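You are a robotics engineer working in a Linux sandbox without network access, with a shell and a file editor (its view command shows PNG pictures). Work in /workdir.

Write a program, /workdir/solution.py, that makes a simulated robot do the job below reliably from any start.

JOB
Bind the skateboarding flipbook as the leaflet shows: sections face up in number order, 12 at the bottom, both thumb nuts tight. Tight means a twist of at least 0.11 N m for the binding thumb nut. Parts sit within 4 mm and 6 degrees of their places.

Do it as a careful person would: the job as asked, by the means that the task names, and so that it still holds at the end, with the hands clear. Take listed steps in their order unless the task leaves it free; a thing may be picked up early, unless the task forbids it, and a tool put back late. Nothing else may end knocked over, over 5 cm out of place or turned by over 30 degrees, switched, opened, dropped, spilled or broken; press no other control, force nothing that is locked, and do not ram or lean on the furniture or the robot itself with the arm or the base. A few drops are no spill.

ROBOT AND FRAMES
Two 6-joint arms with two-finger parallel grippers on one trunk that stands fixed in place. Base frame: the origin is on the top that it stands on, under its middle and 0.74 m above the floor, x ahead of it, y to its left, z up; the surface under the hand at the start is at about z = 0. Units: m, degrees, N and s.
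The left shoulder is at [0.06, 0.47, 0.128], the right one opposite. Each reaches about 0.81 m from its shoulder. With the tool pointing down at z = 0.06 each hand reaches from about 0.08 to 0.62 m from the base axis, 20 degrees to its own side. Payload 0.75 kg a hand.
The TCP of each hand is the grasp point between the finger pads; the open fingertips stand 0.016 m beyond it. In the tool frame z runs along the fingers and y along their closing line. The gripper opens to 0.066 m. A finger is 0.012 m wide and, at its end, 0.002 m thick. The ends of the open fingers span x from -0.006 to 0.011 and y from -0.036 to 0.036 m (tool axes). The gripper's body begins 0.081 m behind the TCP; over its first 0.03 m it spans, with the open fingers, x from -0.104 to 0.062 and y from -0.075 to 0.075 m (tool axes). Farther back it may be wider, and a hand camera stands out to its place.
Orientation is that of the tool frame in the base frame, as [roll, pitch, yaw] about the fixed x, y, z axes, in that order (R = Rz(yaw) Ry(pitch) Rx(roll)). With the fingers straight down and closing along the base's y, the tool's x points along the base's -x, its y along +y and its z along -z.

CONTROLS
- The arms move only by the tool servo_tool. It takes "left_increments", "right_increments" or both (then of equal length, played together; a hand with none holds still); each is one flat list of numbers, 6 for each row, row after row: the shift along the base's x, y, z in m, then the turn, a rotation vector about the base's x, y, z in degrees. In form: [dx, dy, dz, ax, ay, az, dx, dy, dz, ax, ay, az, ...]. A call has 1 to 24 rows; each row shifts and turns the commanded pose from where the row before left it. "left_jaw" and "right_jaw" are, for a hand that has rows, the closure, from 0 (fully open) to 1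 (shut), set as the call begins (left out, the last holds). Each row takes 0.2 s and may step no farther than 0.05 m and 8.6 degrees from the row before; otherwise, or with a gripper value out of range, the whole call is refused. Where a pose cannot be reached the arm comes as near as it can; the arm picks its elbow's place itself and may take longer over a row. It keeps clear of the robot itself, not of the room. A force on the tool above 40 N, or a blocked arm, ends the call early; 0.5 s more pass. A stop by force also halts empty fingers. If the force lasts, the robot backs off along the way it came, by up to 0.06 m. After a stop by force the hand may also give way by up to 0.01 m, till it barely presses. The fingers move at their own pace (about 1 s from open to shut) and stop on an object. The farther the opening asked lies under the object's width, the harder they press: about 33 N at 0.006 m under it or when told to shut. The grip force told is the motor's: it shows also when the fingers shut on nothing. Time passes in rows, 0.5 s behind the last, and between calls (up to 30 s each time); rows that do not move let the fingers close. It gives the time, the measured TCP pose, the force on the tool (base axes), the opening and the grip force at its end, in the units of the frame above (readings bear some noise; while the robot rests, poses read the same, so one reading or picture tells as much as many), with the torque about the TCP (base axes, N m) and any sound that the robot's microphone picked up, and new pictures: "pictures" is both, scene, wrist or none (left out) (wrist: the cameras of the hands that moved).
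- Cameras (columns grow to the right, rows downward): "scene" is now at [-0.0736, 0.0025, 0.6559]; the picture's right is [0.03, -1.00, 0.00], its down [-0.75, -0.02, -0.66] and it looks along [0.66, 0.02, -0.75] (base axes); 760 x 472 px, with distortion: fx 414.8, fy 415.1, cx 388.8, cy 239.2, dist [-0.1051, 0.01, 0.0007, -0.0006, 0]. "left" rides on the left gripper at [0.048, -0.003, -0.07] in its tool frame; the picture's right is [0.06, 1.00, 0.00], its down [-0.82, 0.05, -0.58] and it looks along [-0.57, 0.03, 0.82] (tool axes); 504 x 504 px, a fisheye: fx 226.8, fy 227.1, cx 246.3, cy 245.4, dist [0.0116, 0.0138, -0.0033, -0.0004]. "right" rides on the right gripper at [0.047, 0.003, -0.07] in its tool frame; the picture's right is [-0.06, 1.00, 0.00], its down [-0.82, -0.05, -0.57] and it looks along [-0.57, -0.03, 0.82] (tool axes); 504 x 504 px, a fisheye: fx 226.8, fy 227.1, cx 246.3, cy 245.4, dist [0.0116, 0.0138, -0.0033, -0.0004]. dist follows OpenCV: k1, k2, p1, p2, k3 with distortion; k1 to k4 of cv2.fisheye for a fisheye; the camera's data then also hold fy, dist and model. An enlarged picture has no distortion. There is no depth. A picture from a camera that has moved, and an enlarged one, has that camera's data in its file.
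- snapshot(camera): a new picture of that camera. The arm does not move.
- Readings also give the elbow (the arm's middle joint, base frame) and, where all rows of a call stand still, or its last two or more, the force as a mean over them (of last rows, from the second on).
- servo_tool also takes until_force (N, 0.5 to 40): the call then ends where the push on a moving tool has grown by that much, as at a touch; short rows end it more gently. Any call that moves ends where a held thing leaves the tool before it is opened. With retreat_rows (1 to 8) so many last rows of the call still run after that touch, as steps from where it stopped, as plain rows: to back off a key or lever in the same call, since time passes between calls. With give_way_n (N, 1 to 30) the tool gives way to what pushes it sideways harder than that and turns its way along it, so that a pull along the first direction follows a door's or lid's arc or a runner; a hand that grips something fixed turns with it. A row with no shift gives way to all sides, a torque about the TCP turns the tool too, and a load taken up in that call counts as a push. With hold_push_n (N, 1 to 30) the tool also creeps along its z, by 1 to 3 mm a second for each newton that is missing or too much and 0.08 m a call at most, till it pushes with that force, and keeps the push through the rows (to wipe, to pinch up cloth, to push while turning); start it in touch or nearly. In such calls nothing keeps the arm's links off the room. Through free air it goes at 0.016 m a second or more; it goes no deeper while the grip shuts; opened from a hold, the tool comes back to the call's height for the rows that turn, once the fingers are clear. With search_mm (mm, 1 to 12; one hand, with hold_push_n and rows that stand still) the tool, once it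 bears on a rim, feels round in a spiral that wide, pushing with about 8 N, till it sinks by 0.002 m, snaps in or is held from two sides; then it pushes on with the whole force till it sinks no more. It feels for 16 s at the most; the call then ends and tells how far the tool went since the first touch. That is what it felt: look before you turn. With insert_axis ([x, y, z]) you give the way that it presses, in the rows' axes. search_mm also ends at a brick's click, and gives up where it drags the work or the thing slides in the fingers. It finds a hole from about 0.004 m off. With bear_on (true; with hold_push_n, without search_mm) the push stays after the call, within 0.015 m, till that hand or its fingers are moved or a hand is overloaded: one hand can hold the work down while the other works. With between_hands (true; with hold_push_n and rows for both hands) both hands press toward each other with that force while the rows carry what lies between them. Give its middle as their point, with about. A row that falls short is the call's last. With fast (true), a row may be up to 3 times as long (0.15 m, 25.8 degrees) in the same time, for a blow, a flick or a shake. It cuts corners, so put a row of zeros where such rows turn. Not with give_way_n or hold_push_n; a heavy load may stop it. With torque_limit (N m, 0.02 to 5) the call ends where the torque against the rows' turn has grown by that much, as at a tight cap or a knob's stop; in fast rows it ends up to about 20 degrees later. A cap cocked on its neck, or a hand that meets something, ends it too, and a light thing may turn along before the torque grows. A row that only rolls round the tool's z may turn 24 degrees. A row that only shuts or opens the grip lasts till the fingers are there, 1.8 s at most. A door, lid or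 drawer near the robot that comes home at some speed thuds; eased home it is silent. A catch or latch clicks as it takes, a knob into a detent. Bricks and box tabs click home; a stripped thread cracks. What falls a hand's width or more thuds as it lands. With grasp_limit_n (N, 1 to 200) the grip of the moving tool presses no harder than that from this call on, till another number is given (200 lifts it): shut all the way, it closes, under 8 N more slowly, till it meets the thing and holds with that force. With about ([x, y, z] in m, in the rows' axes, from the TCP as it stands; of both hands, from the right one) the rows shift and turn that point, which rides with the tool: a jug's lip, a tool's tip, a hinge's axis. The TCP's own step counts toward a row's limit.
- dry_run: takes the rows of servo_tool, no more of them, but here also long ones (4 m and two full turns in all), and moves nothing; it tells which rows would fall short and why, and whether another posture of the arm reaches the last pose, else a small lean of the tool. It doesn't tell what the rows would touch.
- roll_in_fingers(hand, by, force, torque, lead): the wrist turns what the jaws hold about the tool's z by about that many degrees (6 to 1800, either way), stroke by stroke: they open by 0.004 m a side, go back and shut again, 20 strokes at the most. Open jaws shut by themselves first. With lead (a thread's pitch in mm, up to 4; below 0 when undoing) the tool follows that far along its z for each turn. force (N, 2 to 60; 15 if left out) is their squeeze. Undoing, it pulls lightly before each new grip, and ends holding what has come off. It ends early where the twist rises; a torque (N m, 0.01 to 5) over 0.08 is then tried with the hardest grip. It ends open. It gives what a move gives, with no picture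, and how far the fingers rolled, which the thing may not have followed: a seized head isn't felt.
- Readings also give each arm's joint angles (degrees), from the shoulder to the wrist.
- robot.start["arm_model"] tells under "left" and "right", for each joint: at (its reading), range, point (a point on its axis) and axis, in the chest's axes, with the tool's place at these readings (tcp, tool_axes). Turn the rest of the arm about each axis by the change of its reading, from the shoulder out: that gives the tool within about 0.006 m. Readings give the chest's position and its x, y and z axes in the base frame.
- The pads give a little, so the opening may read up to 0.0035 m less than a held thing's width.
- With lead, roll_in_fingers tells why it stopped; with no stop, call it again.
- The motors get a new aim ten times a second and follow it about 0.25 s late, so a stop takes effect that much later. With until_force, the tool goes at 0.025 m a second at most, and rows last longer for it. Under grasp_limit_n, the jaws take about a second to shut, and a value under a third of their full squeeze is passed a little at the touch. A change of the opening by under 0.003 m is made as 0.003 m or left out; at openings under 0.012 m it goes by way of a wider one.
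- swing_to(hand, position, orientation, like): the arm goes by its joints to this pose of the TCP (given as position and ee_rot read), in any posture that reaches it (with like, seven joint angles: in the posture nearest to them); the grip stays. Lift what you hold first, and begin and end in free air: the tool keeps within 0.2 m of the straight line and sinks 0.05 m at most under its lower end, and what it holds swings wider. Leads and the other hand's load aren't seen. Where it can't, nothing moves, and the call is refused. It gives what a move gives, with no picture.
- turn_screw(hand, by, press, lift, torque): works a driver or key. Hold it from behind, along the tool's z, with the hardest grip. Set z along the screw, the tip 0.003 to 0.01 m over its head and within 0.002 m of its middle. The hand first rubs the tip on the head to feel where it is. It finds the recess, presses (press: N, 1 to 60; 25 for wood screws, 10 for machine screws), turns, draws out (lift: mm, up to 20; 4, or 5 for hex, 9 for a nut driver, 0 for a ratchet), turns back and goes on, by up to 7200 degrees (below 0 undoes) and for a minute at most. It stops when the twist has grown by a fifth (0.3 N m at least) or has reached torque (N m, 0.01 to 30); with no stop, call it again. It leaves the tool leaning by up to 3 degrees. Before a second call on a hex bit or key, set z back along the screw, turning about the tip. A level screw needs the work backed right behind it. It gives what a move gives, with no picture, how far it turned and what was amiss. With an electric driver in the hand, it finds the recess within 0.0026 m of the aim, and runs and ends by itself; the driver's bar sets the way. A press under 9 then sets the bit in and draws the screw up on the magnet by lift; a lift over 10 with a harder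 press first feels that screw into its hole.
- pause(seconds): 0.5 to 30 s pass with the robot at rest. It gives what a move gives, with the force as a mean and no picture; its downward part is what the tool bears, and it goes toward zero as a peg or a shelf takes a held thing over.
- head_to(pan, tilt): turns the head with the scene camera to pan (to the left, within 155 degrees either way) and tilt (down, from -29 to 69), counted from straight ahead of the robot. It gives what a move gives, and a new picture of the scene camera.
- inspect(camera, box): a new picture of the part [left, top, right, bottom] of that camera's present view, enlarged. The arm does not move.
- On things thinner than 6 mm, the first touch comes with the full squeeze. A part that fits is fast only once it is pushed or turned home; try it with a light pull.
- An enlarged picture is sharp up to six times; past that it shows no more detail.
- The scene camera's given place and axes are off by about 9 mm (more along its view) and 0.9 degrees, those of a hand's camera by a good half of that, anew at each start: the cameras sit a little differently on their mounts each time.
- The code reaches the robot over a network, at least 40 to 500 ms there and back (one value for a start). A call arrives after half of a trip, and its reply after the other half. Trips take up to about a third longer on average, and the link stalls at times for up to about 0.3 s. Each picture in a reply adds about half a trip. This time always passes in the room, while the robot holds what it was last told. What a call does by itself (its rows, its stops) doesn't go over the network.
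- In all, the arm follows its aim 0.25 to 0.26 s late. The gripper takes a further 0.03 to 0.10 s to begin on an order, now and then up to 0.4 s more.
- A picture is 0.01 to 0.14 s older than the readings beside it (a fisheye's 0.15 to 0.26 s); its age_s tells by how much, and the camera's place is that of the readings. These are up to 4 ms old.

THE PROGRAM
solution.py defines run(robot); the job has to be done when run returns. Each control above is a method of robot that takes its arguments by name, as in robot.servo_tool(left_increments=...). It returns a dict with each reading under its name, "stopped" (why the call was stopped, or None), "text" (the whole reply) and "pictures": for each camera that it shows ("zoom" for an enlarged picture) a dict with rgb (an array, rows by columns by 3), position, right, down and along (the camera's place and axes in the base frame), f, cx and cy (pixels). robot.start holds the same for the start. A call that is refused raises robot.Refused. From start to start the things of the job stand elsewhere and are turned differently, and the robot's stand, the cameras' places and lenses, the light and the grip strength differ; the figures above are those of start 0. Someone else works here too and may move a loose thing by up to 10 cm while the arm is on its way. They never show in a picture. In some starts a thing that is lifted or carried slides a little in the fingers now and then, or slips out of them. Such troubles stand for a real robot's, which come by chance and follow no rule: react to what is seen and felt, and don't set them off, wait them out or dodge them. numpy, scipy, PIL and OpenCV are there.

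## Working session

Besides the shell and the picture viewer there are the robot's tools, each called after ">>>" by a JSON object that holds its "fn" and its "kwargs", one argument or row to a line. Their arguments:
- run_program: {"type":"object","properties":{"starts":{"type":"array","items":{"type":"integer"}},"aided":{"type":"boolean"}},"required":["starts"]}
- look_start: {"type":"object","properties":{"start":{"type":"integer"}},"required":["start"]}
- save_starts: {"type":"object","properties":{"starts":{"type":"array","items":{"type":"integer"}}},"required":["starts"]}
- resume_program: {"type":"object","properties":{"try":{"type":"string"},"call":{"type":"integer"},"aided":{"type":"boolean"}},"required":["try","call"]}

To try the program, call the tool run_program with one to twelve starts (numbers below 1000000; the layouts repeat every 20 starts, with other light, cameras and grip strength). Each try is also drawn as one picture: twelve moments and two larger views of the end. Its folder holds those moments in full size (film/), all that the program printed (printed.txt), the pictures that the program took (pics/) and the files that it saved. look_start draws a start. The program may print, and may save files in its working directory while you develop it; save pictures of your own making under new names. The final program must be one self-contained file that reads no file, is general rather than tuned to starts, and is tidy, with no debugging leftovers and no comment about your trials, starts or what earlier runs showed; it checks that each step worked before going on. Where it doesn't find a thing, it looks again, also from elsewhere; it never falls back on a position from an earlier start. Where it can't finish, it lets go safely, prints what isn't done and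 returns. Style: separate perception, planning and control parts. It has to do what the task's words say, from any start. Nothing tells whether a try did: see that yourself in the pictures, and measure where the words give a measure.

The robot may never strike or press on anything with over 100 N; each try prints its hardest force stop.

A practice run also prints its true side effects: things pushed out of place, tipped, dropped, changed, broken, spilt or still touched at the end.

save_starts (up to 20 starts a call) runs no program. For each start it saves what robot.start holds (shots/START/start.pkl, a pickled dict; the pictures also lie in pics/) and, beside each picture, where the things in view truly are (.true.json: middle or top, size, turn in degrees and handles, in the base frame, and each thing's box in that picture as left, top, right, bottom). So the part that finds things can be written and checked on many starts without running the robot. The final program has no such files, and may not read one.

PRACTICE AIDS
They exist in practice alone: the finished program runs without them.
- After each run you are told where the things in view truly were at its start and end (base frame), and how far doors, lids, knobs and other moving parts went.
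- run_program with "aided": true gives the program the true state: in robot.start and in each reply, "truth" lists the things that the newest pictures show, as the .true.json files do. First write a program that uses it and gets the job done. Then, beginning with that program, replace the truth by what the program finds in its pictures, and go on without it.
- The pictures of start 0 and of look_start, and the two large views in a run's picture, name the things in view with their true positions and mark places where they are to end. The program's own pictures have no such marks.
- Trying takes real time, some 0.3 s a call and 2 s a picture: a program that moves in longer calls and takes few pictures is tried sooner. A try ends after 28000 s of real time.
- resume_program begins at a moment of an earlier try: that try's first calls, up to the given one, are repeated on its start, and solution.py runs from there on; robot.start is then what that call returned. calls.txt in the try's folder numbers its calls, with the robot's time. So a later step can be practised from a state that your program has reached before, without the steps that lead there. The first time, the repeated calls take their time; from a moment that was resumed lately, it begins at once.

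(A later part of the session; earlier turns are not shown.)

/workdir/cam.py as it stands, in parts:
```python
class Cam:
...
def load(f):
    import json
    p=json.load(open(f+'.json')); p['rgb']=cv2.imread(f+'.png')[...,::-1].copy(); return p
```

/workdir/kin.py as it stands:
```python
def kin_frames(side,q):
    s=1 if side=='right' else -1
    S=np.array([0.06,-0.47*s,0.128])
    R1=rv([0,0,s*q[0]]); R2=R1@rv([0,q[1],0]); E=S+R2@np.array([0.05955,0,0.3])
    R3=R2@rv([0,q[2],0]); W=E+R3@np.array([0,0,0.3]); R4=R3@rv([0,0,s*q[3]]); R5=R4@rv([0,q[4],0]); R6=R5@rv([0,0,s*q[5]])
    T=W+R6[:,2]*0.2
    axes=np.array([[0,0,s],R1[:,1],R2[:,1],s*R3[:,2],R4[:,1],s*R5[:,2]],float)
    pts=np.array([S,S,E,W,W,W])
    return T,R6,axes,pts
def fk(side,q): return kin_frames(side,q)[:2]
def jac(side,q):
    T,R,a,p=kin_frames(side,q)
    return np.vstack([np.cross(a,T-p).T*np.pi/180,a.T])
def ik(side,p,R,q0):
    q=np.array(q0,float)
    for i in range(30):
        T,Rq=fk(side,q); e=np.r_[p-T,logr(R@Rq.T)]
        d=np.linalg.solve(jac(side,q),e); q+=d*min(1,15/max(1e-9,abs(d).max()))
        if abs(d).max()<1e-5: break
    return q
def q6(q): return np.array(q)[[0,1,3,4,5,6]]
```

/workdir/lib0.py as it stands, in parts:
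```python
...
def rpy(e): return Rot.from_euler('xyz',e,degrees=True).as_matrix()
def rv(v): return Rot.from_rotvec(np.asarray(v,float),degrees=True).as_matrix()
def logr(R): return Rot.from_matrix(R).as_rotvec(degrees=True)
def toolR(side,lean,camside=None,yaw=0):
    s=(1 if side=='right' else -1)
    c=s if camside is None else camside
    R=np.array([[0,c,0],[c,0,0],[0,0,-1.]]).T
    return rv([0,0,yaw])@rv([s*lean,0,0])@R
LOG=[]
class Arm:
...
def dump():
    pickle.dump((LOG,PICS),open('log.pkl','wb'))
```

```bash
cd /workdir; cat > /tmp/a.py <<'E'
exec(open('gt.py').read())
np.set_printoptions(precision=2)
D=pickle.load(open('/tmp/gt5.pkl','rb'))
for side in ('left','right'):
    d=[x for x in D if x['side']==side]
    prev=None
    for x in d:
        r=x['r']; q=q6(r[side+'_joint angles']); p=np.array(r[side+'_position']); R=rpy(r[side+'_ee_rot'])
        x['q']=ik(side,p,R,q); x['m']=(R.T@(x['c0'][0]-p),R.T@x['c0'][1])
        x['dir']=np.sign(x['q']-prev) if prev is not None else np.zeros(6); x['dq']=x['q']-prev if prev is not None else np.zeros(6); prev=x['q']
    mp=np.median([x['m'][0] for x in d],0); mR=d[0]['m'][1]; print(mp*1000)
    def grav(q):
        T,R,a,p=kin_frames(side,q); E,W=p[2],p[3]
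        ms=[(0.8,(p[0]+E)/2,1),(0.8,(E+W)/2,2),(0.9,W+0.09*R[:,2],5)]
        return np.array([sum(m*9.8*np.cross(c-p[j],[0,0,-1])@a[j] for m,c,k in ms if k>=j) for j in range(6)])
    for x in d: x['g']=grav(x['q'])
    for mode in (0,1,2):
        def res(v,raw=False):
            o=[]
            for x in d:
                q=x['q']+v[6:12]+(mode>0)*v[12:18]*x['g']+(mode>1)*v[18:24]*x['dir']
                T,R=fk(side,q); cp=T+R@(mp+v[:3]*1e-3); cR=R@rv(v[3:6])@mR
                # compare at point 0.13 ahead of camera
                a=np.array([0,0,0.13])
                o.append(np.r_[(x['c'][0]+x['c'][1]@a-cp-cR@a)*1000,logr(x['c'][1]@cR.T)*3])
            if raw: return np.array(o)
            return np.r_[np.ravel(o),v[:3]/5*0.3,v[3:6]/0.5*0.3,v[6:12]/2*0.3,v[12:]/1*0.3]
        r=least_squares(res,np.zeros(24)); o=res(r.x,1)
        print(side,mode,'rms',o.std(0)); print(r.x.reshape(-1,6))
        if mode==1:
            for x,y in zip(d,o): print('  ',y,x['dq'])
E
python3 /tmp/a.py
```

```text
[ 47.21  -2.86 -69.82]
left 0 rms [0.16 0.35 0.68 0.59 0.23 0.14]
[[ -4.57   4.01 -13.2    0.72   0.13   0.07]
 [ -0.58   0.51  -0.14   2.57  -2.29  -1.55]
 [  0.     0.     0.     0.     0.     0.  ]
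 [  0.     0.     0.     0.     0.     0.  ]]
left 1 rms [0.23 0.33 0.62 0.58 0.23 0.15]
[[ -3.95   3.73 -13.32   0.61   0.06   0.07]
 [ -0.58   0.57  -1.81   2.55  -2.44  -1.57]
 [ -0.    -0.03   0.52   0.01  -0.93   0.  ]
 [  0.     0.     0.     0.     0.     0.  ]]
   [-0.31  0.11 -0.58 -0.19  0.01 -0.28] [0. 0. 0. 0. 0. 0.]
   [-0.   -0.15  0.51  0.76  0.01 -0.21] [-29.41   2.5   -3.07   4.87   8.92 -30.56]
   [ 0.37  0.2   1.2   0.4   0.29 -0.06] [ -4.87  18.67 -26.28  -0.86   8.9   -1.61]
   [-0.3  -0.27 -0.19  0.91  0.1  -0.12] [ 13.11 -35.36  45.63   0.83 -13.24   8.7 ]
   [ 0.07  0.54  0.17 -1.46 -0.12 -0.3 ] [  9.28  28.26 -34.73  -2.99   2.45  12.26]
   [ 0.53  0.73  1.16 -1.72 -0.12  0.03] [ -7.32  17.56 -27.57  -0.27  11.92  -3.93]
   [-0.05  0.08  0.02 -0.11  0.05  0.09] [30.16 -2.73 -3.29 -8.03 -1.68 33.15]
   [-0.07 -0.37  0.47 -0.06 -0.52 -0.01] [ 1.91  1.4  -1.02 -3.8  -1.29 -0.17]
   [ 0.28 -0.19  0.84  0.05  0.11  0.08] [-3.38  0.08 -0.33  2.78  0.68 -0.75]
   [-0.4   0.44 -0.14 -0.3  -0.14 -0.09] [ 1.9  -0.05  0.45  4.88 -0.81  1.56]
   [-0.09 -0.21  0.11 -0.08 -0.05  0.1 ] [ 0.15  0.01  0.01 -4.85  0.77 -0.73]
   [ 0.08  0.14  0.02 -0.06  0.2   0.03] [-1.76  0.04 -0.11  2.33  1.69  0.67]
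   [-0.23  0.45 -0.35 -0.1  -0.1   0.07] [ 0.59 -0.09  0.54  0.72 -1.88  0.97]
   [-0.3   0.13 -1.59  0.01 -0.38  0.3 ] [ 2.51 -0.08  0.2  -2.98  5.48  3.91]
   [-0.13  0.12 -0.35 -0.1  -0.36  0.16] [-0.5   0.1  -0.1  -0.7  -4.05 -4.69]
   [ 0.15 -0.21  0.61  0.02  0.46 -0.11] [-3.2  -0.01  0.27  3.34 -3.67 -3.01]
   [-0.1  -0.2   0.15  0.26  0.39  0.09] [ 1.31 -0.04  0.28 -2.42  3.68  1.35]
   [-0.07 -0.33 -0.41  0.44  0.03  0.29] [ 2.65  0.74  0.1  -5.66  0.06  2.11]
   [ 0.11 -0.4  -0.35  0.31 -0.14 -0.04] [-1.29 -0.35  0.36  4.49 -1.01 -0.37]
   [ 0.17 -0.56 -0.32  0.39  0.12 -0.02] [-0.66  1.24 -0.79  0.04 -0.27 -4.27]
   [-0.13  0.09 -0.44  0.19 -0.05 -0.1 ] [-0.89 -0.01 -0.22  3.29  0.23  5.41]
   [ 0.03  0.13 -0.51  0.41  0.01  0.12] [ 0.16  0.01 -0.51 -3.45  1.51  0.68]
left 2 rms [0.17 0.35 0.57 0.57 0.23 0.14]
[[ -4.07   3.98 -13.06   0.58   0.07   0.07]
 [ -0.59   0.54  -1.59   2.5   -2.39  -1.56]
 [  0.    -0.02   0.44  -0.12  -0.79   0.  ]
 [  0.01  -0.02   0.02  -0.     0.     0.01]]
[ 46.81   3.27 -69.78]
right 0 rms [0.39 0.26 0.49 0.49 0.57 0.1 ]
[[-5.64  1.88  1.65 -0.16 -0.06 -0.07]
 [-1.25 -0.35  0.04  3.77  0.85 -0.78]
 [ 0.    0.    0.    0.    0.    0.  ]
 [ 0.    0.    0.    0.    0.    0.  ]]
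right 1 rms [0.43 0.25 0.37 0.47 0.55 0.12]
[[-6.17  1.66  1.76 -0.3   0.05 -0.06]
 [-1.25 -0.37  1.65  3.78  1.01 -0.74]
 [-0.    0.03 -0.5   0.15  1.09  0.  ]
 [ 0.    0.    0.    0.    0.    0.  ]]
   [-0.18 -0.22 -0.2   1.03 -0.63 -0.21] [0. 0. 0. 0. 0. 0.]
   [-0.29  0.35 -0.67 -0.42  0.03 -0.03] [-23.18   9.3  -13.98   1.55  11.43 -20.91]
   [ 0.41 -0.41 -0.1  -0.43  0.61  0.1 ] [  9.69 -37.3   45.62   1.06 -10.3    6.05]
   [-0.61  0.08 -0.22  1.22 -0.74 -0.14] [  6.07  45.64 -58.62  -2.86   9.62  10.87]
   [ 0.39  0.01  0.8   0.76  0.32 -0.04] [ 18.84 -30.72  44.78  -1.03 -17.62  14.79]
   [ 0.1   0.03 -0.27 -0.4  -0.05  0.11] [-31.13   3.65  -5.29   3.86   9.7  -31.55]
   [ 0.3   0.23  0.16 -0.09  0.45 -0.04] [ 43.29  17.85 -33.84 -11.78   3.33  50.97]
   [ 0.38 -0.05 -0.19 -0.07  0.44  0.01] [-0.13 -0.01  1.49 -1.94 -2.53  0.4 ]
   [ 0.66  0.05  0.32 -0.11  0.82 -0.04] [-1.26  0.15 -0.72  3.71  1.23 -1.24]
   [-0.5   0.04 -0.28 -0.24 -0.92 -0.  ] [2.32 0.12 1.2  1.98 3.34 2.73]
   [-0.12 -0.04 -0.11 -0.09  0.03 -0.05] [-0.21  0.48 -1.25 -3.99 -2.67 -3.99]
   [ 0.72 -0.08 -0.2   0.08  0.83 -0.01] [-2.71 -0.06 -0.59 -1.19 -2.92  1.53]
   [-0.17 -0.04  0.18 -0.21 -0.8  -0.01] [2.23 0.11 0.44 4.31 4.43 1.02]
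   [ 0.08  0.29  0.32 -0.39 -0.25  0.07] [-3.75  0.83  0.61  0.35 -0.54 -0.55]
   [ 0.31 -0.08  0.49  0.11  0.44 -0.07] [ 3.72  0.06 -1.45 -1.56 -1.96  0.46]
   [-0.1  -0.37  0.19  0.01  0.42 -0.03] [-0.25 -0.08 -0.14 -1.59  0.37 -5.26]
   [ 0.12 -0.14 -0.12 -0.14  0.31  0.18] [ 0.29 -0.02 -0.05 -1.87  1.07  3.27]
   [-0.97  0.53 -0.4  -0.77 -0.66  0.26] [-0.83 -0.04  3.78  3.18 -0.49 -3.78]
   [-0.76  0.37 -0.66 -0.27 -0.93  0.14] [ 1.79 -0.04 -1.35  0.07  1.    4.53]
   [ 0.07 -0.32  0.43  0.28 -0.25 -0.26] [-0.09 -0.06 -3.28  2.82 -6.51 -0.51]
   [ 0.18 -0.09  0.33 -0.18  0.34  0.18] [-0.92 -0.12  1.77 -2.98  4.69  1.29]
   [ 0.02 -0.38  0.24  0.39  0.22  0.05] [-0.56  0.61  0.6  -1.2  -5.02 -4.44]
right 2 rms [0.45 0.29 0.35 0.43 0.53 0.12]
[[-6.35  1.59  1.93 -0.29  0.01 -0.06]
 [-1.26 -0.39  1.75  3.73  1.02 -0.75]
 [-0.    0.03 -0.54 -0.38  1.03  0.  ]
 [ 0.   -0.01 -0.01 -0.04  0.   -0.01]]
```

```bash
cd /workdir; cat > /tmp/a.py <<'E'
exec(open('gt.py').read())
for s in range(8):
    st=pickle.load(open(f'shots/{s}/start.pkl','rb'))
    for side in ('left','right'):
        c=Cam(st['pictures'][side]); p=np.array(st[side+'_position']); R=rpy(st[side+'_ee_rot'])
        print(s,side[0],(R.T@(c.pos-p)*1000).round(1),(R.T@c.R)[:,2].round(3),(R.T@c.R)[:,0].round(3),c.f,c.c,c.dist,c.rgb.shape)
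E
python3 /tmp/a.py
cat > e3.py <<'E'
def jrows(A,qs,**k):
    rows=[]; p,R=A.cp,A.cR
    for q in qs:
        p2,R2=fk(A.side,q); rows.append(list(p2-p)+list(logr(R2@R.T))); p,R=p2,R2
    return rows
def both(robot,arms,rows,tag):
    n=max(len(r) for r in rows.values())
    for s in rows: rows[s]=np.array(list(rows[s])+[[0]*6]*(n-len(rows[s])),float)
    r=robot.servo_tool(**{s+'_increments':[float(x) for x in rows[s].ravel()] for s in rows})
    for s,A in arms.items():
        A.r=r
        for x in rows[s]: A.cp=A.cp+x[:3]; A.cR=rv(x[3:])@A.cR
        LOG.append(dict(side=s,tag=tag,cp=A.cp,cR=A.cR,r={a:b for a,b in r.items() if a!='pictures'}))
def lin(A,p,R):
    d=np.array(p)-A.cp; a=logr(R@A.cR.T)
    n=int(max(1,np.ceil(np.linalg.norm(d)/0.04),np.ceil(np.linalg.norm(a)/8)))
    return [list(d/n)+list(a/n)]*n
def run(robot):
    arms={s:Arm(robot,s) for s in ('left','right')}
    for a in arms.values(): a.cR=rpy([180,0,180])
    sg={'left':1,'right':-1}
    both(robot,arms,{s:lin(A,[0.3,0.25*sg[s],0.2],toolR(s,20)) for s,A in arms.items()},'go')
    for x,y,lean in ((0.25,0.3,20),(0.35,0.25,20),(0.45,0.2,20),(0.52,0.15,20),(0.45,0.2,0),(0.3,0.2,0),(0.43,0.2,20)):
        both(robot,arms,{s:lin(A,[x,y*sg[s],0.14],toolR(s,lean)) for s,A in arms.items()},'go')
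        q0={s:ik(s,A.cp,A.cR,q6(A.q)) for s,A in arms.items()}
        amp=np.array([1,3,-2,1.5,2,1.5])
        both(robot,arms,{s:jrows(A,[q0[s]-amp*u for u in (.3,.6,1,1,.8,.6,.4,.2,0,0,0)]) for s,A in arms.items()},'plus')
        both(robot,arms,{s:jrows(A,[q0[s]+amp*u for u in (.3,.6,1,1,.8,.6,.4,.2,0,0,0)]) for s,A in arms.items()},'minus')
    q=q0
    for i in range(14):
        q={s:q[s]+np.array([.05,.25,-.15,.07,.1,.07]) for s in q}
        both(robot,arms,{s:jrows(A,[q[s],q[s]]) for s,A in arms.items()},'step')
    for i in range(10):
        q={s:q[s]+np.array([.05,.05,-.05,.07,.05,.07]) for s in q}
        both(robot,arms,{s:jrows(A,[q[s],q[s]]) for s,A in arms.items()},'small')
    for i in range(5):
        both(robot,arms,{s:jrows(A,[q[s]]*6) for s,A in arms.items()},'wait')
    dump()
E
cat lib0.py kin.py e3.py > solution.py
```

```text
0 l [ 47.4  -2.7 -69.8] [-0.573  0.034  0.819] [0.06  0.998 0.   ] [226.8 227.1] [246.3 245.4] [ 0.0116  0.0138 -0.0033 -0.0004] (504, 504, 3)
0 r [ 46.9   2.5 -69.6] [-0.572 -0.034  0.819] [-0.059  0.998  0.   ] [226.8 227.1] [246.3 245.4] [ 0.0116  0.0138 -0.0033 -0.0004] (504, 504, 3)
1 l [ 47.1  -2.7 -70. ] [-0.575  0.035  0.818] [0.061 0.998 0.   ] [226.8 227.1] [246.3 245.4] [ 0.0116  0.0138 -0.0033 -0.0004] (504, 504, 3)
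1 r [ 47.    2.4 -69.8] [-0.574 -0.034  0.818] [-0.059  0.998  0.   ] [226.8 227.1] [246.3 245.4] [ 0.0116  0.0138 -0.0033 -0.0004] (504, 504, 3)
2 l [ 47.5  -2.3 -69.6] [-0.574  0.034  0.818] [0.059 0.998 0.   ] [226.8 227.1] [246.3 245.4] [ 0.0116  0.0138 -0.0033 -0.0004] (504, 504, 3)
2 r [ 46.7   2.6 -69.3] [-0.575 -0.035  0.818] [-0.061  0.998  0.   ] [226.8 227.1] [246.3 245.4] [ 0.0116  0.0138 -0.0033 -0.0004] (504, 504, 3)
3 l [ 47.2  -2.7 -70. ] [-0.574  0.035  0.818] [ 0.059  0.998 -0.001] [226.8 227.1] [246.3 245.4] [ 0.0116  0.0138 -0.0033 -0.0004] (504, 504, 3)
3 r [ 46.9   2.1 -69.9] [-0.574 -0.033  0.818] [-0.06   0.998 -0.001] [226.8 227.1] [246.3 245.4] [ 0.0116  0.0138 -0.0033 -0.0004] (504, 504, 3)
4 l [ 47.4  -2.5 -69.8] [-0.573  0.034  0.819] [0.061 0.998 0.001] [226.8 227.1] [246.3 245.4] [ 0.0116  0.0138 -0.0033 -0.0004] (504, 504, 3)
4 r [ 46.5   2.9 -69.4] [-0.573 -0.035  0.819] [-0.06   0.998  0.001] [226.8 227.1] [246.3 245.4] [ 0.0116  0.0138 -0.0033 -0.0004] (504, 504, 3)
5 l [ 47.7  -2.6 -69.6] [-0.575  0.034  0.818] [ 0.06   0.998 -0.   ] [226.8 227.1] [246.3 245.4] [ 0.0116  0.0138 -0.0033 -0.0004] (504, 504, 3)
5 r [ 46.8   3.  -69.6] [-0.575 -0.035  0.817] [-0.06   0.998  0.   ] [226.8 227.1] [246.3 245.4] [ 0.0116  0.0138 -0.0033 -0.0004] (504, 504, 3)
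6 l [ 47.4  -2.4 -69.9] [-0.574  0.035  0.818] [0.06  0.998 0.   ] [226.8 227.1] [246.3 245.4] [ 0.0116  0.0138 -0.0033 -0.0004] (504, 504, 3)
6 r [ 46.7   2.1 -69.4] [-0.574 -0.035  0.818] [-0.059  0.998  0.001] [226.8 227.1] [246.3 245.4] [ 0.0116  0.0138 -0.0033 -0.0004] (504, 504, 3)
7 l [ 47.   -2.6 -69.7] [-0.574  0.034  0.818] [ 0.059  0.998 -0.001] [226.8 227.1] [246.3 245.4] [ 0.0116  0.0138 -0.0033 -0.0004] (504, 504, 3)
7 r [ 50.5   2.4 -67.6] [-0.575 -0.034  0.817] [-0.061  0.998 -0.001] [226.8 227.1] [246.3 245.4] [ 0.0116  0.0138 -0.0033 -0.0004] (504, 504, 3)
```

>>> {"fn": "run_program", "kwargs": {
  "starts": [0,1,2]
}}

```text
start 0: the program ran to its end; ended at 85 s after 51 calls; force stops 0; side effects: none; picture: runs/006_start0/film.png
truly, at the start (base frame, m): card section one middle [0.385, -0.22, 0.018], turned -90.0 degrees; card section two middle [0.275, 0.12, 0.018], turned -90.0 degrees; card section three middle [0.495, -0.355, 0.018], turned -90.0 degrees; card section four middle [0.385, 0.255, 0.018], turned -90.0 degrees; card section five middle [0.495, 0.255, 0.018], turned -90.0 degrees; card section six middle [0.275, -0.355, 0.018], turned -90.0 degrees; card section seven middle [0.275, 0.255, 0.018], turned -90.0 degrees; card section eight middle [0.495, -0.22, 0.018], turned -90.0 degrees; card section nine middle [0.385, 0.12, 0.018], turned -90.0 degrees; card section ten middle [0.495, 0.12, 0.018], turned -90.0 degrees; card section eleven middle [0.275, -0.22, 0.018], turned -90.0 degrees; card section twelve middle [0.385, -0.355, 0.018], turned -90.0 degrees; front cover middle [0.495, -0.05, 0.018], turned -90.0 degrees; spine bar middle [0.41, 0.005, 0.019], turned -90.0 degrees; binding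 thumb nut middle [0.419, -0.07, 0.016], turned -164.0 degrees; binding thumb nut middle [0.344, -0.142, 0.016], turned -50.0 degrees
truly, at the end (base frame, m): card section one middle [0.385, -0.22, 0.018], turned -90.0 degrees; card section two middle [0.275, 0.12, 0.018], turned -90.0 degrees; card section three middle [0.495, -0.355, 0.018], turned -90.0 degrees; card section four middle [0.385, 0.255, 0.018], turned -90.0 degrees; card section five middle [0.495, 0.255, 0.018], turned -90.0 degrees; card section six middle [0.275, -0.355, 0.018], turned -90.0 degrees; card section seven middle [0.275, 0.255, 0.018], turned -90.0 degrees; card section eight middle [0.495, -0.22, 0.018], turned -90.0 degrees; card section nine middle [0.385, 0.12, 0.018], turned -90.0 degrees; card section ten middle [0.495, 0.12, 0.018], turned -90.0 degrees; card section eleven middle [0.275, -0.22, 0.018], turned -90.0 degrees; card section twelve middle [0.385, -0.355, 0.018], turned -90.0 degrees; front cover middle [0.495, -0.05, 0.018], turned -90.0 degrees; spine bar middle [0.41, 0.005, 0.019], turned -90.0 degrees; binding thumb nut middle [0.419, -0.07, 0.016], turned -164.0 degrees; binding thumb nut middle [0.344, -0.142, 0.016], turned -50.0 degrees

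start 1: the program ran to its end; ended at 90 s after 51 calls; force stops 0; side effects: none; picture: runs/006_start1/film.png
truly, at the start (base frame, m): card section one middle [0.385, -0.22, 0.018], turned -90.0 degrees; card section two middle [0.275, 0.12, 0.018], turned -90.0 degrees; card section three middle [0.495, -0.355, 0.018], turned -90.0 degrees; card section four middle [0.385, 0.255, 0.018], turned -90.0 degrees; card section five middle [0.495, 0.255, 0.018], turned -90.0 degrees; card section six middle [0.275, -0.355, 0.018], turned -90.0 degrees; card section seven middle [0.275, 0.255, 0.018], turned -90.0 degrees; card section eight middle [0.495, -0.22, 0.018], turned -90.0 degrees; card section nine middle [0.385, 0.12, 0.018], turned -90.0 degrees; card section ten middle [0.495, 0.12, 0.018], turned -90.0 degrees; card section eleven middle [0.275, -0.22, 0.018], turned -90.0 degrees; card section twelve middle [0.385, -0.355, 0.018], turned -90.0 degrees; front cover middle [0.495, -0.05, 0.018], turned -90.0 degrees; spine bar middle [0.41, 0.005, 0.019], turned -90.0 degrees; binding thumb nut middle [0.387, -0.041, 0.016], turned 140.0 degrees; binding thumb nut middle [0.37, -0.137, 0.016], turned 107.0 degrees
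truly, at the end (base frame, m): card section one middle [0.385, -0.22, 0.018], turned -90.0 degrees; card section two middle [0.275, 0.12, 0.018], turned -90.0 degrees; card section three middle [0.495, -0.355, 0.018], turned -90.0 degrees; card section four middle [0.385, 0.255, 0.018], turned -90.0 degrees; card section five middle [0.495, 0.255, 0.018], turned -90.0 degrees; card section six middle [0.275, -0.355, 0.018], turned -90.0 degrees; card section seven middle [0.275, 0.255, 0.018], turned -90.0 degrees; card section eight middle [0.495, -0.22, 0.018], turned -90.0 degrees; card section nine middle [0.385, 0.12, 0.018], turned -90.0 degrees; card section ten middle [0.495, 0.12, 0.018], turned -90.0 degrees; card section eleven middle [0.275, -0.22, 0.018], turned -90.0 degrees; card section twelve middle [0.385, -0.355, 0.018], turned -90.0 degrees; front cover middle [0.495, -0.05, 0.018], turned -90.0 degrees; spine bar middle [0.41, 0.005, 0.019], turned -90.0 degrees; binding thumb nut middle [0.387, -0.041, 0.016], turned 140.0 degrees; binding thumb nut middle [0.37, -0.137, 0.016], turned 107.0 degrees

start 2: the program ran to its end; ended at 87 s after 51 calls; force stops 0; side effects: none; picture: runs/006_start2/film.png
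truly, at the start (base frame, m): card section one middle [0.385, -0.17, 0.018], turned -90.0 degrees; card section two middle [0.275, 0.17, 0.018], turned -90.0 degrees; card section three middle [0.495, -0.305, 0.018], turned -90.0 degrees; card section four middle [0.385, 0.305, 0.018], turned -90.0 degrees; card section five middle [0.495, 0.305, 0.018], turned -90.0 degrees; card section six middle [0.275, -0.305, 0.018], turned -90.0 degrees; card section seven middle [0.275, 0.305, 0.018], turned -90.0 degrees; card section eight middle [0.495, -0.17, 0.018], turned -90.0 degrees; card section nine middle [0.385, 0.17, 0.018], turned -90.0 degrees; card section ten middle [0.495, 0.17, 0.018], turned -90.0 degrees; card section eleven middle [0.275, -0.17, 0.018], turned -90.0 degrees; card section twelve middle [0.385, -0.305, 0.018], turned -90.0 degrees; front cover middle [0.495, 0.0, 0.018], turned -90.0 degrees; spine bar middle [0.41, 0.055, 0.019], turned -90.0 degrees; binding thumb nut middle [0.378, 0.017, 0.016], turned 121.0 degrees; binding thumb nut middle [0.372, -0.022, 0.016], turned 47.0 degrees
truly, at the end (base frame, m): card section one middle [0.385, -0.17, 0.018], turned -90.0 degrees; card section two middle [0.275, 0.17, 0.018], turned -90.0 degrees; card section three middle [0.495, -0.305, 0.018], turned -90.0 degrees; card section four middle [0.385, 0.305, 0.018], turned -90.0 degrees; card section five middle [0.495, 0.305, 0.018], turned -90.0 degrees; card section six middle [0.275, -0.305, 0.018], turned -90.0 degrees; card section seven middle [0.275, 0.305, 0.018], turned -90.0 degrees; card section eight middle [0.495, -0.17, 0.018], turned -90.0 degrees; card section nine middle [0.385, 0.17, 0.018], turned -90.0 degrees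; card section ten middle [0.495, 0.17, 0.018], turned -90.0 degrees; card section eleven middle [0.275, -0.17, 0.018], turned -90.0 degrees; card section twelve middle [0.385, -0.305, 0.018], turned -90.0 degrees; front cover middle [0.495, 0.0, 0.018], turned -90.0 degrees; spine bar middle [0.41, 0.055, 0.019], turned -90.0 degrees; binding thumb nut middle [0.378, 0.017, 0.016], turned 121.0 degrees; binding thumb nut middle [0.372, -0.022, 0.016], turned 47.0 degrees
```

```bash
cd /workdir; ls runs; cat > /tmp/a.py <<'E'
exec(open('lib0.py').read()); exec(open('kin.py').read())
import glob
np.set_printoptions(precision=2,formatter={'float':lambda x:f'{x:6.2f}'})
for d in sorted(glob.glob('runs/*'))[-3:]:
  L,P=pickle.load(open(d+'/log.pkl','rb'))
  for side in ('left','right'):
    print(d,side)
    for l in L:
        if l['side']!=side: continue
        r=l['r']; q=q6(r[side+'_joint angles'])
        qm=ik(side,np.array(r[side+'_position']),rpy(r[side+'_ee_rot']),q); qc=ik(side,l['cp'],l['cR'],q)
        if l['tag']=='plus': lp=qc-qm; qp=qm
        elif l['tag']=='minus':
            T,R=fk(side,(qp+qm)/2)
            print(qm.round(0),'half',(lp-qc+qm)/2,'mid',(lp+qc-qm)/2,'cart',(T-l['cp'])*1000,logr(R@l['cR'].T))
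        elif l['tag']!='go' and d.endswith('0'): print(l['tag'],qm-prev,qc-qm)
        prev=qm
E
python3 /tmp/a.py
```

```text
002_start1
003_start0
004_start0
005_start0
006_start0
006_start1
006_start2
runs/006_start0 left
[ 29.00 -23.00 132.00  19.00  64.00 112.00] half [  0.10   0.79  -0.46   0.16   0.33   0.03] mid [ -0.45   0.15   0.77   0.99  -1.56  -1.33] cart [ -2.00   1.25   3.26] [  0.95   0.57   0.00]
[ 28.00  -2.00 112.00  19.00  63.00 111.00] half [  0.23   0.74  -0.28   0.14   0.11   0.31] mid [ -0.53  -0.38   0.71   1.00  -1.32  -1.55] cart [ -2.08  -0.15   0.01] [  1.14   0.95   0.17]
[ 28.00  19.00  85.00  18.00  70.00 113.00] half [  0.11   1.16  -0.52   0.14   0.31   0.01] mid [ -0.31  -0.58   0.25   0.82  -0.88  -0.92] cart [ -2.20   0.78  -4.53] [  1.19   1.00   0.10]
[ 29.00  38.00  54.00  17.00  81.00 118.00] half [  0.10   1.27  -0.40   0.26   0.32   0.09] mid [ -0.21  -1.18   0.69   0.68  -1.11  -0.76] cart [ -1.32   0.75  -8.70] [  1.34   1.28   0.16]
[ 35.00  26.00  72.00  -0.00  84.00 125.00] half [  0.16   1.01  -0.28   0.12   0.05   0.16] mid [ -0.28  -1.00   0.68   0.47  -1.35  -0.45] cart [ -1.80   0.42  -4.73] [  1.35   1.10   0.11]
[ 49.00   4.00 103.00  -0.00  75.00 139.00] half [  0.14   0.83  -0.37   0.09   0.21   0.08] mid [ -0.33  -0.61   0.61   0.38  -1.48  -0.49] cart [ -1.94   0.94  -0.74] [  1.35   0.70   0.06]
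[ 29.00  16.00  90.00  19.00  68.00 113.00] half [  0.26   0.92  -0.32   0.03   0.21   0.25] mid [ -0.15  -0.50   0.15   0.63  -0.87  -0.68] cart [ -2.06   1.53  -4.09] [  1.04   1.00   0.05]
step [ -0.00   0.00  -0.08  -0.01   0.33  -0.07] [ -0.35  -1.17   0.40   0.68  -1.32  -0.79]
step [ -0.00  -0.02  -0.04  -0.01   0.05   0.02] [ -0.30  -0.90   0.29   0.76  -1.27  -0.74]
step [ -0.02  -0.05   0.05   0.06  -0.13  -0.04] [ -0.24  -0.60   0.09   0.77  -1.04  -0.63]
step [  0.01   0.01  -0.09  -0.02   0.01   0.52] [ -0.20  -0.36   0.02   0.86  -0.95  -1.07]
step [  0.02   0.02  -0.07  -0.01   0.04   0.03] [ -0.16  -0.13  -0.05   0.94  -0.89  -1.04]
step [  0.07   0.02   0.01   0.11  -0.06  -0.08] [ -0.18   0.09  -0.21   0.90  -0.73  -0.88]
step [  0.04  -0.07   0.04   0.31  -0.07   0.10] [ -0.17   0.42  -0.40   0.66  -0.56  -0.92]
step [  0.02   0.14  -0.21  -0.01   0.06   0.04] [ -0.14   0.53  -0.34   0.74  -0.52  -0.89]
step [ -0.04   0.15  -0.04   0.06   0.00  -0.10] [ -0.05   0.63  -0.45   0.75  -0.42  -0.72]
step [  0.04   0.59  -0.46   0.02   0.36   0.09] [ -0.04   0.28  -0.14   0.80  -0.69  -0.75]
step [  0.11   0.02  -0.04  -0.01  -0.02   0.11] [ -0.10   0.51  -0.26   0.88  -0.56  -0.79]
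step [ -0.04   0.51  -0.49   0.12   0.46   0.01] [ -0.01   0.25   0.09   0.83  -0.92  -0.73]
step [  0.09  -0.04   0.04  -0.01  -0.03   0.09] [ -0.05   0.54  -0.10   0.91  -0.79  -0.75]
step [  0.15   0.42  -0.24   0.03   0.29   0.18] [ -0.15   0.36  -0.01   0.96  -0.98  -0.87]
small [ -0.03   0.12  -0.20   0.09   0.04  -0.04] [ -0.07   0.29   0.14   0.94  -0.97  -0.76]
small [  0.14   0.08  -0.11   0.03   0.08   0.13] [ -0.16   0.27   0.20   0.98  -1.01  -0.82]
small [  0.20  -0.02   0.08  -0.01  -0.11   0.17] [ -0.30   0.34   0.07   1.06  -0.84  -0.92]
small [  0.02   0.03  -0.06  -0.01   0.03   0.03] [ -0.27   0.36   0.09   1.13  -0.82  -0.88]
small [  0.02   0.02  -0.11   0.54   0.21   0.01] [ -0.24   0.39   0.14   0.66  -0.98  -0.82]
small [  0.05   0.06  -0.12  -0.10   0.11   0.02] [ -0.24   0.37   0.21   0.84  -1.04  -0.77]
small [  0.00   0.03   0.14   0.01  -0.19   0.04] [ -0.20   0.40   0.03   0.89  -0.80  -0.74]
small [  0.09  -0.02  -0.02  -0.01   0.01   0.11] [ -0.24   0.47  -0.00   0.98  -0.76  -0.78]
small [  0.01   0.01  -0.01  -0.00   0.00   0.01] [ -0.20   0.51  -0.04   1.05  -0.71  -0.72]
small [ -0.02   0.11  -0.06   0.13   0.46  -0.07] [ -0.14   0.45  -0.02   0.98  -1.12  -0.58]
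wait [  0.01   0.04  -0.10  -0.01   0.05   0.03] [ -0.15   0.41   0.08   0.99  -1.17  -0.61]
wait [  0.04  -0.01  -0.03  -0.05  -0.07   0.07] [ -0.19   0.42   0.11   1.05  -1.11  -0.69]
wait [  0.01   0.06  -0.14  -0.00   0.11  -0.06] [ -0.20   0.36   0.25   1.05  -1.22  -0.63]
wait [  0.02   0.03  -0.05  -0.00   0.01   0.02] [ -0.21   0.33   0.31   1.05  -1.23  -0.65]
wait [ -0.02   0.08  -0.12   0.04   0.13  -0.02] [ -0.20   0.24   0.43   1.01  -1.36  -0.63]
runs/006_start0 right
[ 29.00 -24.00 132.00  19.00  65.00 112.00] half [  0.13   0.70  -0.44   0.19   0.36   0.39] mid [ -0.66   0.45   0.69   1.38  -1.62  -1.72] cart [ -2.80  -1.95   3.71] [ -1.19   0.38  -0.02]
[ 28.00  -2.00 112.00  19.00  64.00 111.00] half [  0.02   1.07  -0.55   0.29   0.40   0.17] mid [ -0.33  -0.00   0.45   1.17  -1.40  -1.13] cart [ -2.63  -2.04   0.77] [ -1.24   0.71   0.10]
[ 28.00  19.00  85.00  18.00  70.00 113.00] half [  0.06   1.05  -0.32   0.27   0.22   0.23] mid [ -0.39  -0.36  -0.02   1.16  -0.83  -0.97] cart [ -3.11  -1.73  -4.54] [ -1.49   0.86  -0.00]
[ 29.00  38.00  55.00  17.00  80.00 118.00] half [  0.15   1.22  -0.17   0.18   0.07   0.11] mid [ -0.40  -0.82   0.12   0.99  -1.04  -0.85] cart [ -3.46  -1.00  -8.79] [ -1.69   1.29  -0.06]
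[ 35.00  26.00  73.00  -1.00  84.00 125.00] half [  0.01   1.19  -0.44   0.20   0.39   0.06] mid [ -0.42  -0.60  -0.06   0.90  -1.02  -0.69] cart [ -3.20  -1.86  -5.14] [ -1.70   0.85  -0.17]
[ 49.00   4.00 103.00  -1.00  76.00 140.00] half [  0.09   1.11  -0.55   0.04   0.39   0.24] mid [ -0.64  -0.38   0.52   0.79  -1.73  -1.01] cart [ -3.18  -1.63   0.32] [ -1.70   0.46  -0.16]
[ 29.00  15.00  90.00  18.00  68.00 113.00] half [  0.06   0.94  -0.12   0.30   0.12  -0.05] mid [ -0.45  -0.34   0.11   1.19  -0.96  -1.17] cart [ -3.21  -1.38  -3.60] [ -1.50   0.86  -0.05]
step [  0.01  -0.03   0.02  -0.04  -0.09   0.03] [ -0.47  -1.00   0.06   1.01  -0.89  -1.08]
step [ -0.02   0.01  -0.07   0.00   0.10  -0.10] [ -0.40  -0.76  -0.01   1.08  -0.89  -0.91]
step [  0.00  -0.03  -0.06  -0.01   0.08   0.03] [ -0.35  -0.48  -0.10   1.16  -0.87  -0.87]
step [  0.01   0.01  -0.06  -0.01   0.04   0.02] [ -0.30  -0.25  -0.19   1.23  -0.82  -0.82]
step [  0.01  -0.04   0.02   0.13   0.04   0.05] [ -0.26   0.04  -0.36   1.17  -0.75  -0.80]
step [ -0.01  -0.02   0.05   0.11  -0.04  -0.16] [ -0.20   0.31  -0.57   1.13  -0.62  -0.57]
step [  0.11   0.03  -0.14   0.14   0.15   0.27] [ -0.26   0.53  -0.58   1.06  -0.67  -0.77]
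step [  0.01   0.16  -0.56  -0.04   0.40   0.05] [ -0.22   0.62  -0.17   1.17  -0.97  -0.75]
step [  0.03   0.05   0.09   0.05  -0.08   0.06] [ -0.20   0.82  -0.41   1.19  -0.79  -0.74]
step [ -0.01   0.54  -0.45   0.13   0.42  -0.08] [ -0.14   0.54  -0.11   1.14  -1.11  -0.59]
step [  0.00   0.09  -0.04   0.01  -0.05  -0.02] [ -0.09   0.69  -0.23   1.20  -0.95  -0.51]
step [ -0.01   0.10  -0.17   0.04   0.16  -0.00] [ -0.03   0.84  -0.21   1.23  -1.01  -0.43]
step [  0.15   0.26  -0.06  -0.01  -0.10   0.66] [ -0.13   0.83  -0.30   1.31  -0.81  -1.02]
step [  0.10   0.14  -0.09   0.05   0.04  -0.04] [ -0.17   0.94  -0.36   1.33  -0.75  -0.91]
small [  0.06   0.33  -0.23   0.09   0.29   0.00] [ -0.19   0.66  -0.18   1.32  -0.99  -0.84]
small [  0.01   0.08  -0.27  -0.03   0.18   0.08] [ -0.15   0.63   0.04   1.41  -1.12  -0.86]
small [  0.00   0.03  -0.04  -0.00   0.01   0.01] [ -0.10   0.66   0.03   1.48  -1.08  -0.79]
small [  0.14   0.00   0.06  -0.00  -0.10   0.12] [ -0.20   0.71  -0.08   1.56  -0.93  -0.84]
small [  0.11   0.15  -0.06   0.49   0.12   0.17] [ -0.26   0.60  -0.06   1.14  -1.00  -0.94]
small [ -0.04   0.01  -0.01   0.10  -0.03  -0.08] [ -0.17   0.64  -0.10   1.11  -0.92  -0.79]
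small [  0.00   0.03  -0.04  -0.00   0.01   0.01] [ -0.13   0.67  -0.11   1.18  -0.88  -0.73]
small [  0.04   0.02  -0.02   0.00   0.03  -0.05] [ -0.12   0.70  -0.14   1.25  -0.86  -0.61]
small [  0.04   0.03  -0.01   0.04   0.07   0.02] [ -0.11   0.73  -0.17   1.27  -0.87  -0.56]
small [  0.09   0.23  -0.26  -0.06   0.28   0.60] [ -0.14   0.54   0.03   1.40  -1.11  -1.09]
wait [  0.00  -0.05   0.08   0.05  -0.16  -0.03] [ -0.15   0.60  -0.04   1.35  -0.95  -1.05]
wait [  0.02   0.05  -0.11  -0.01   0.05   0.04] [ -0.17   0.55   0.07   1.36  -1.00  -1.10]
wait [ -0.00   0.05  -0.04   0.00  -0.01  -0.01] [ -0.16   0.49   0.11   1.36  -0.99  -1.09]
wait [ -0.02   0.08  -0.12   0.04   0.13  -0.02] [ -0.15   0.41   0.23   1.31  -1.12  -1.07]
wait [  0.02   0.02  -0.03  -0.00   0.00   0.03] [ -0.17   0.39   0.26   1.32  -1.13  -1.10]
runs/006_start1 left
[ 29.00 -24.00 132.00  19.00  64.00 112.00] half [  0.11   0.71  -0.42   0.27   0.24   0.09] mid [ -0.48   0.43   0.46   1.04  -1.27  -1.38] cart [ -2.50   1.70   2.86] [  0.90   0.33   0.08]
[ 28.00  -2.00 112.00  19.00  63.00 110.00] half [ -0.00   1.01  -0.52   0.12   0.36  -0.15] mid [ -0.22  -0.14   0.18   0.89  -0.96  -0.97] cart [ -2.28   1.94  -1.13] [  1.05   0.76   0.08]
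[ 28.00  19.00  85.00  18.00  69.00 113.00] half [  0.21   1.16  -0.43  -0.03   0.33   0.24] mid [ -0.28  -0.37  -0.16   0.97  -0.55  -0.89] cart [ -2.49   1.87  -5.13] [  1.29   0.81   0.17]
[ 29.00  38.00  55.00  17.00  80.00 117.00] half [  0.10   1.59  -0.76   0.20   0.58   0.06] mid [ -0.14  -0.88   0.03   0.59  -0.79  -0.63] cart [ -2.14   1.64  -9.38] [  1.29   1.33   0.19]
[ 35.00  26.00  73.00  -0.00  84.00 125.00] half [  0.18   1.27  -0.46   0.05   0.32   0.19] mid [ -0.16  -0.87   0.17   0.41  -0.99  -0.13] cart [ -2.09   1.56  -6.23] [  1.30   1.15  -0.08]
[ 49.00   4.00 103.00  -1.00  75.00 139.00] half [  0.14   1.07  -0.49   0.14   0.33   0.12] mid [ -0.46  -0.43   0.40   0.71  -1.36  -0.56] cart [ -2.13   1.68  -0.63] [  1.50   0.40  -0.09]
[ 29.00  16.00  90.00  19.00  67.00 113.00] half [  0.15   0.94  -0.16   0.17   0.03   0.19] mid [ -0.24  -0.49   0.09   0.75  -0.81  -0.75] cart [ -2.36   1.33  -4.44] [  1.14   0.95   0.02]
runs/006_start1 right
[ 29.00 -24.00 132.00  19.00  64.00 112.00] half [  0.18   0.74  -0.50  -0.06   0.21   0.32] mid [ -0.47   0.48   0.78   1.16  -1.60  -1.53] cart [ -2.00  -1.76   4.57] [ -0.95   0.29  -0.10]
[ 28.00  -2.00 111.00  19.00  64.00 111.00] half [  0.06   0.95  -0.45   0.26   0.22   0.18] mid [ -0.42  -0.20   0.75   1.08  -1.60  -1.35] cart [ -2.33  -0.84   1.22] [ -1.19   0.90   0.02]
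[ 28.00  19.00  85.00  18.00  70.00 113.00] half [  0.11   1.20  -0.59   0.11   0.42   0.27] mid [ -0.20  -0.56   0.35   0.70  -1.15  -0.77] cart [ -2.35  -1.28  -3.83] [ -1.14   1.14  -0.00]
[ 29.00  38.00  54.00  17.00  81.00 118.00] half [  0.11   1.31  -0.52   0.20   0.40   0.04] mid [ -0.27  -1.16   0.67   0.67  -1.25  -0.82] cart [ -2.22  -0.40  -8.64] [ -1.39   1.43  -0.11]
[ 35.00  26.00  72.00  -0.00  85.00 125.00] half [  0.09   1.21  -0.49   0.22   0.36   0.18] mid [ -0.28  -1.03   0.73   0.43  -1.60  -0.55] cart [ -2.40  -0.71  -4.63] [ -1.44   1.30  -0.22]
[ 49.00   4.00 103.00  -0.00  76.00 139.00] half [  0.02   0.94  -0.44   0.28   0.33   0.01] mid [ -0.49  -0.45   0.71   0.70  -1.73  -0.63] cart [ -2.08  -1.34   0.81] [ -1.55   0.45   0.04]
[ 29.00  16.00  90.00  18.00  68.00 113.00] half [  0.08   1.16  -0.51   0.25   0.47  -0.01] mid [ -0.34  -0.56   0.51   1.07  -1.43  -1.21] cart [ -2.71  -1.48  -3.24] [ -1.49   1.19  -0.09]
runs/006_start2 left
[ 28.00 -23.00 133.00  20.00  64.00 110.00] half [ -0.06   0.62  -0.46   0.39   0.28  -0.13] mid [ -0.01  -0.02   0.22   0.44  -1.07  -0.41] cart [ -2.06   1.90   0.26] [  0.65   0.71  -0.10]
[ 28.00  -1.00 112.00  20.00  63.00 110.00] half [  0.14   0.81  -0.47   0.17   0.23   0.10] mid [ -0.10  -0.45   0.12   0.58  -0.77  -0.51] cart [ -1.74   1.60  -3.03] [  0.90   0.90  -0.07]
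[ 27.00  19.00  85.00  19.00  69.00 112.00] half [  0.13   1.02  -0.52   0.10   0.27   0.09] mid [ -0.02  -0.81  -0.13   0.34  -0.58  -0.39] cart [ -2.01   1.79  -7.93] [  0.94   1.33   0.08]
[ 29.00  38.00  55.00  18.00  80.00 117.00] half [  0.14   1.20  -0.55   0.17   0.29   0.02] mid [ -0.07  -1.14  -0.11   0.40  -0.53  -0.35] cart [ -1.68   1.52 -12.33] [  1.19   1.47   0.09]
[ 35.00  26.00  72.00  -0.00  84.00 125.00] half [  0.08   1.33  -0.89   0.24   0.69   0.32] mid [ -0.14  -1.04   0.07   0.31  -0.76  -0.15] cart [ -1.90   1.17  -8.22] [  1.24   1.25  -0.03]
[ 49.00   4.00 103.00  -0.00  75.00 139.00] half [  0.18   0.86  -0.41   0.12   0.18   0.05] mid [ -0.28  -0.61   0.13   0.26  -1.03  -0.46] cart [ -2.48   1.54  -3.13] [  1.30   0.80   0.11]
[ 29.00  16.00  90.00  19.00  68.00 113.00] half [  0.13   1.04  -0.50   0.28   0.31   0.24] mid [  0.02  -0.77  -0.10   0.47  -0.60  -0.20] cart [ -1.57   2.39  -7.33] [  1.04   1.14  -0.10]
runs/006_start2 right
[ 28.00 -24.00 132.00  19.00  65.00 112.00] half [  0.26   0.66  -0.54   0.10   0.19   0.17] mid [ -0.09   0.61   0.93   0.92  -2.01  -1.14] cart [ -1.90  -2.46   6.07] [ -0.75   0.38  -0.07]
[ 28.00  -2.00 111.00  19.00  64.00 111.00] half [  0.08   0.86  -0.41   0.40   0.20  -0.14] mid [ -0.19   0.02   0.82   1.01  -1.72  -1.36] cart [ -1.69  -1.85   2.91] [ -1.05   0.81  -0.22]
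[ 28.00  19.00  84.00  18.00  70.00 113.00] half [  0.07   1.12  -0.52   0.22   0.28   0.06] mid [ -0.17  -0.50   0.72   0.98  -1.70  -1.01] cart [ -2.16  -2.23  -1.73] [ -1.39   1.19  -0.04]
[ 29.00  38.00  54.00  17.00  81.00 118.00] half [  0.14   1.23  -0.57   0.08   0.30   0.27] mid [ -0.15  -0.88   0.57   0.77  -1.23  -0.91] cart [ -1.63  -1.86  -6.63] [ -1.39   1.24  -0.32]
[ 35.00  26.00  72.00  -0.00  85.00 125.00] half [  0.13   1.04  -0.38   0.19   0.12   0.27] mid [ -0.13  -0.86   0.85   0.43  -1.82  -0.35] cart [ -1.96  -1.82  -2.63] [ -1.39   1.25  -0.17]
[ 49.00   4.00 103.00  -0.00  76.00 139.00] half [  0.06   0.86  -0.43   0.22   0.16  -0.14] mid [ -0.21  -0.19   0.72   0.53  -1.94  -0.41] cart [ -1.74  -2.69   2.47] [ -1.40   0.55  -0.06]
[ 29.00  16.00  90.00  19.00  68.00 113.00] half [  0.14   1.06  -0.51   0.17   0.19   0.25] mid [ -0.10  -0.33   0.42   0.74  -1.30  -0.85] cart [ -2.01  -2.09  -1.57] [ -1.09   1.00  -0.10]
```

```bash
cd /workdir; sed -n '1,/^def run/p' e3.py | head -n -1 > e3lib.py; cat > e4.py <<'E'
def run(robot):
    arms={s:Arm(robot,s) for s in ('left','right')}
    for a in arms.values(): a.cR=rpy([180,0,180])
    sg={'left':1,'right':-1}
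    rng=np.random.default_rng(1)
    both(robot,arms,{s:lin(A,[0.3,0.25*sg[s],0.2],toolR(s,20)) for s,A in arms.items()},'go')
    both(robot,arms,{s:lin(A,[0.47,0.17*sg[s],0.12],toolR(s,20)) for s,A in arms.items()},'go')
    q0={s:ik(s,A.cp,A.cR,q6(A.q)) for s,A in arms.items()}
    pats={'A':(np.array([1,3.5,2,1.5,-2.5,1.5]),(1,1,1,0,0,0)),
          'B':(np.array([1,3.5,2,1.5,-2.5,1.5]),(1,1,1,.5,.2,.05,0,0)),
          'C':(np.array([1.5,4,3,2.5,-4,2.5]),(.5,1,1,1,.66,.33,0,0,0)),
          'D':(np.array([0,4,3,0,-7,0]),(.5,1,1,1,.66,.33,0,0,0))}
    for name,(amp,us) in pats.items():
        for i in range(10):
            d=rng.normal(size=6)*0.25
            both(robot,arms,{s:jrows(A,[q0[s]+d-amp*u for u in us]) for s,A in arms.items()},name)
    for step,n in ((0.001,4),(0.002,2),(0.004,1)):
        amp,us=pats['C']
        both(robot,arms,{s:jrows(A,[q0[s]-amp*u for u in us]) for s,A in arms.items()},'top')
        for i in range(8):
            both(robot,arms,{s:[[0,0,-step,0,0,0]]*n for s,A in arms.items()},'down%g'%step)
        both(robot,arms,{s:lin(A,*fk(s,q0[s])) for s,A in arms.items()},'go')
    dump()
E
cat lib0.py kin.py e3lib.py e4.py > solution.py
```

```text
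(no output)
```

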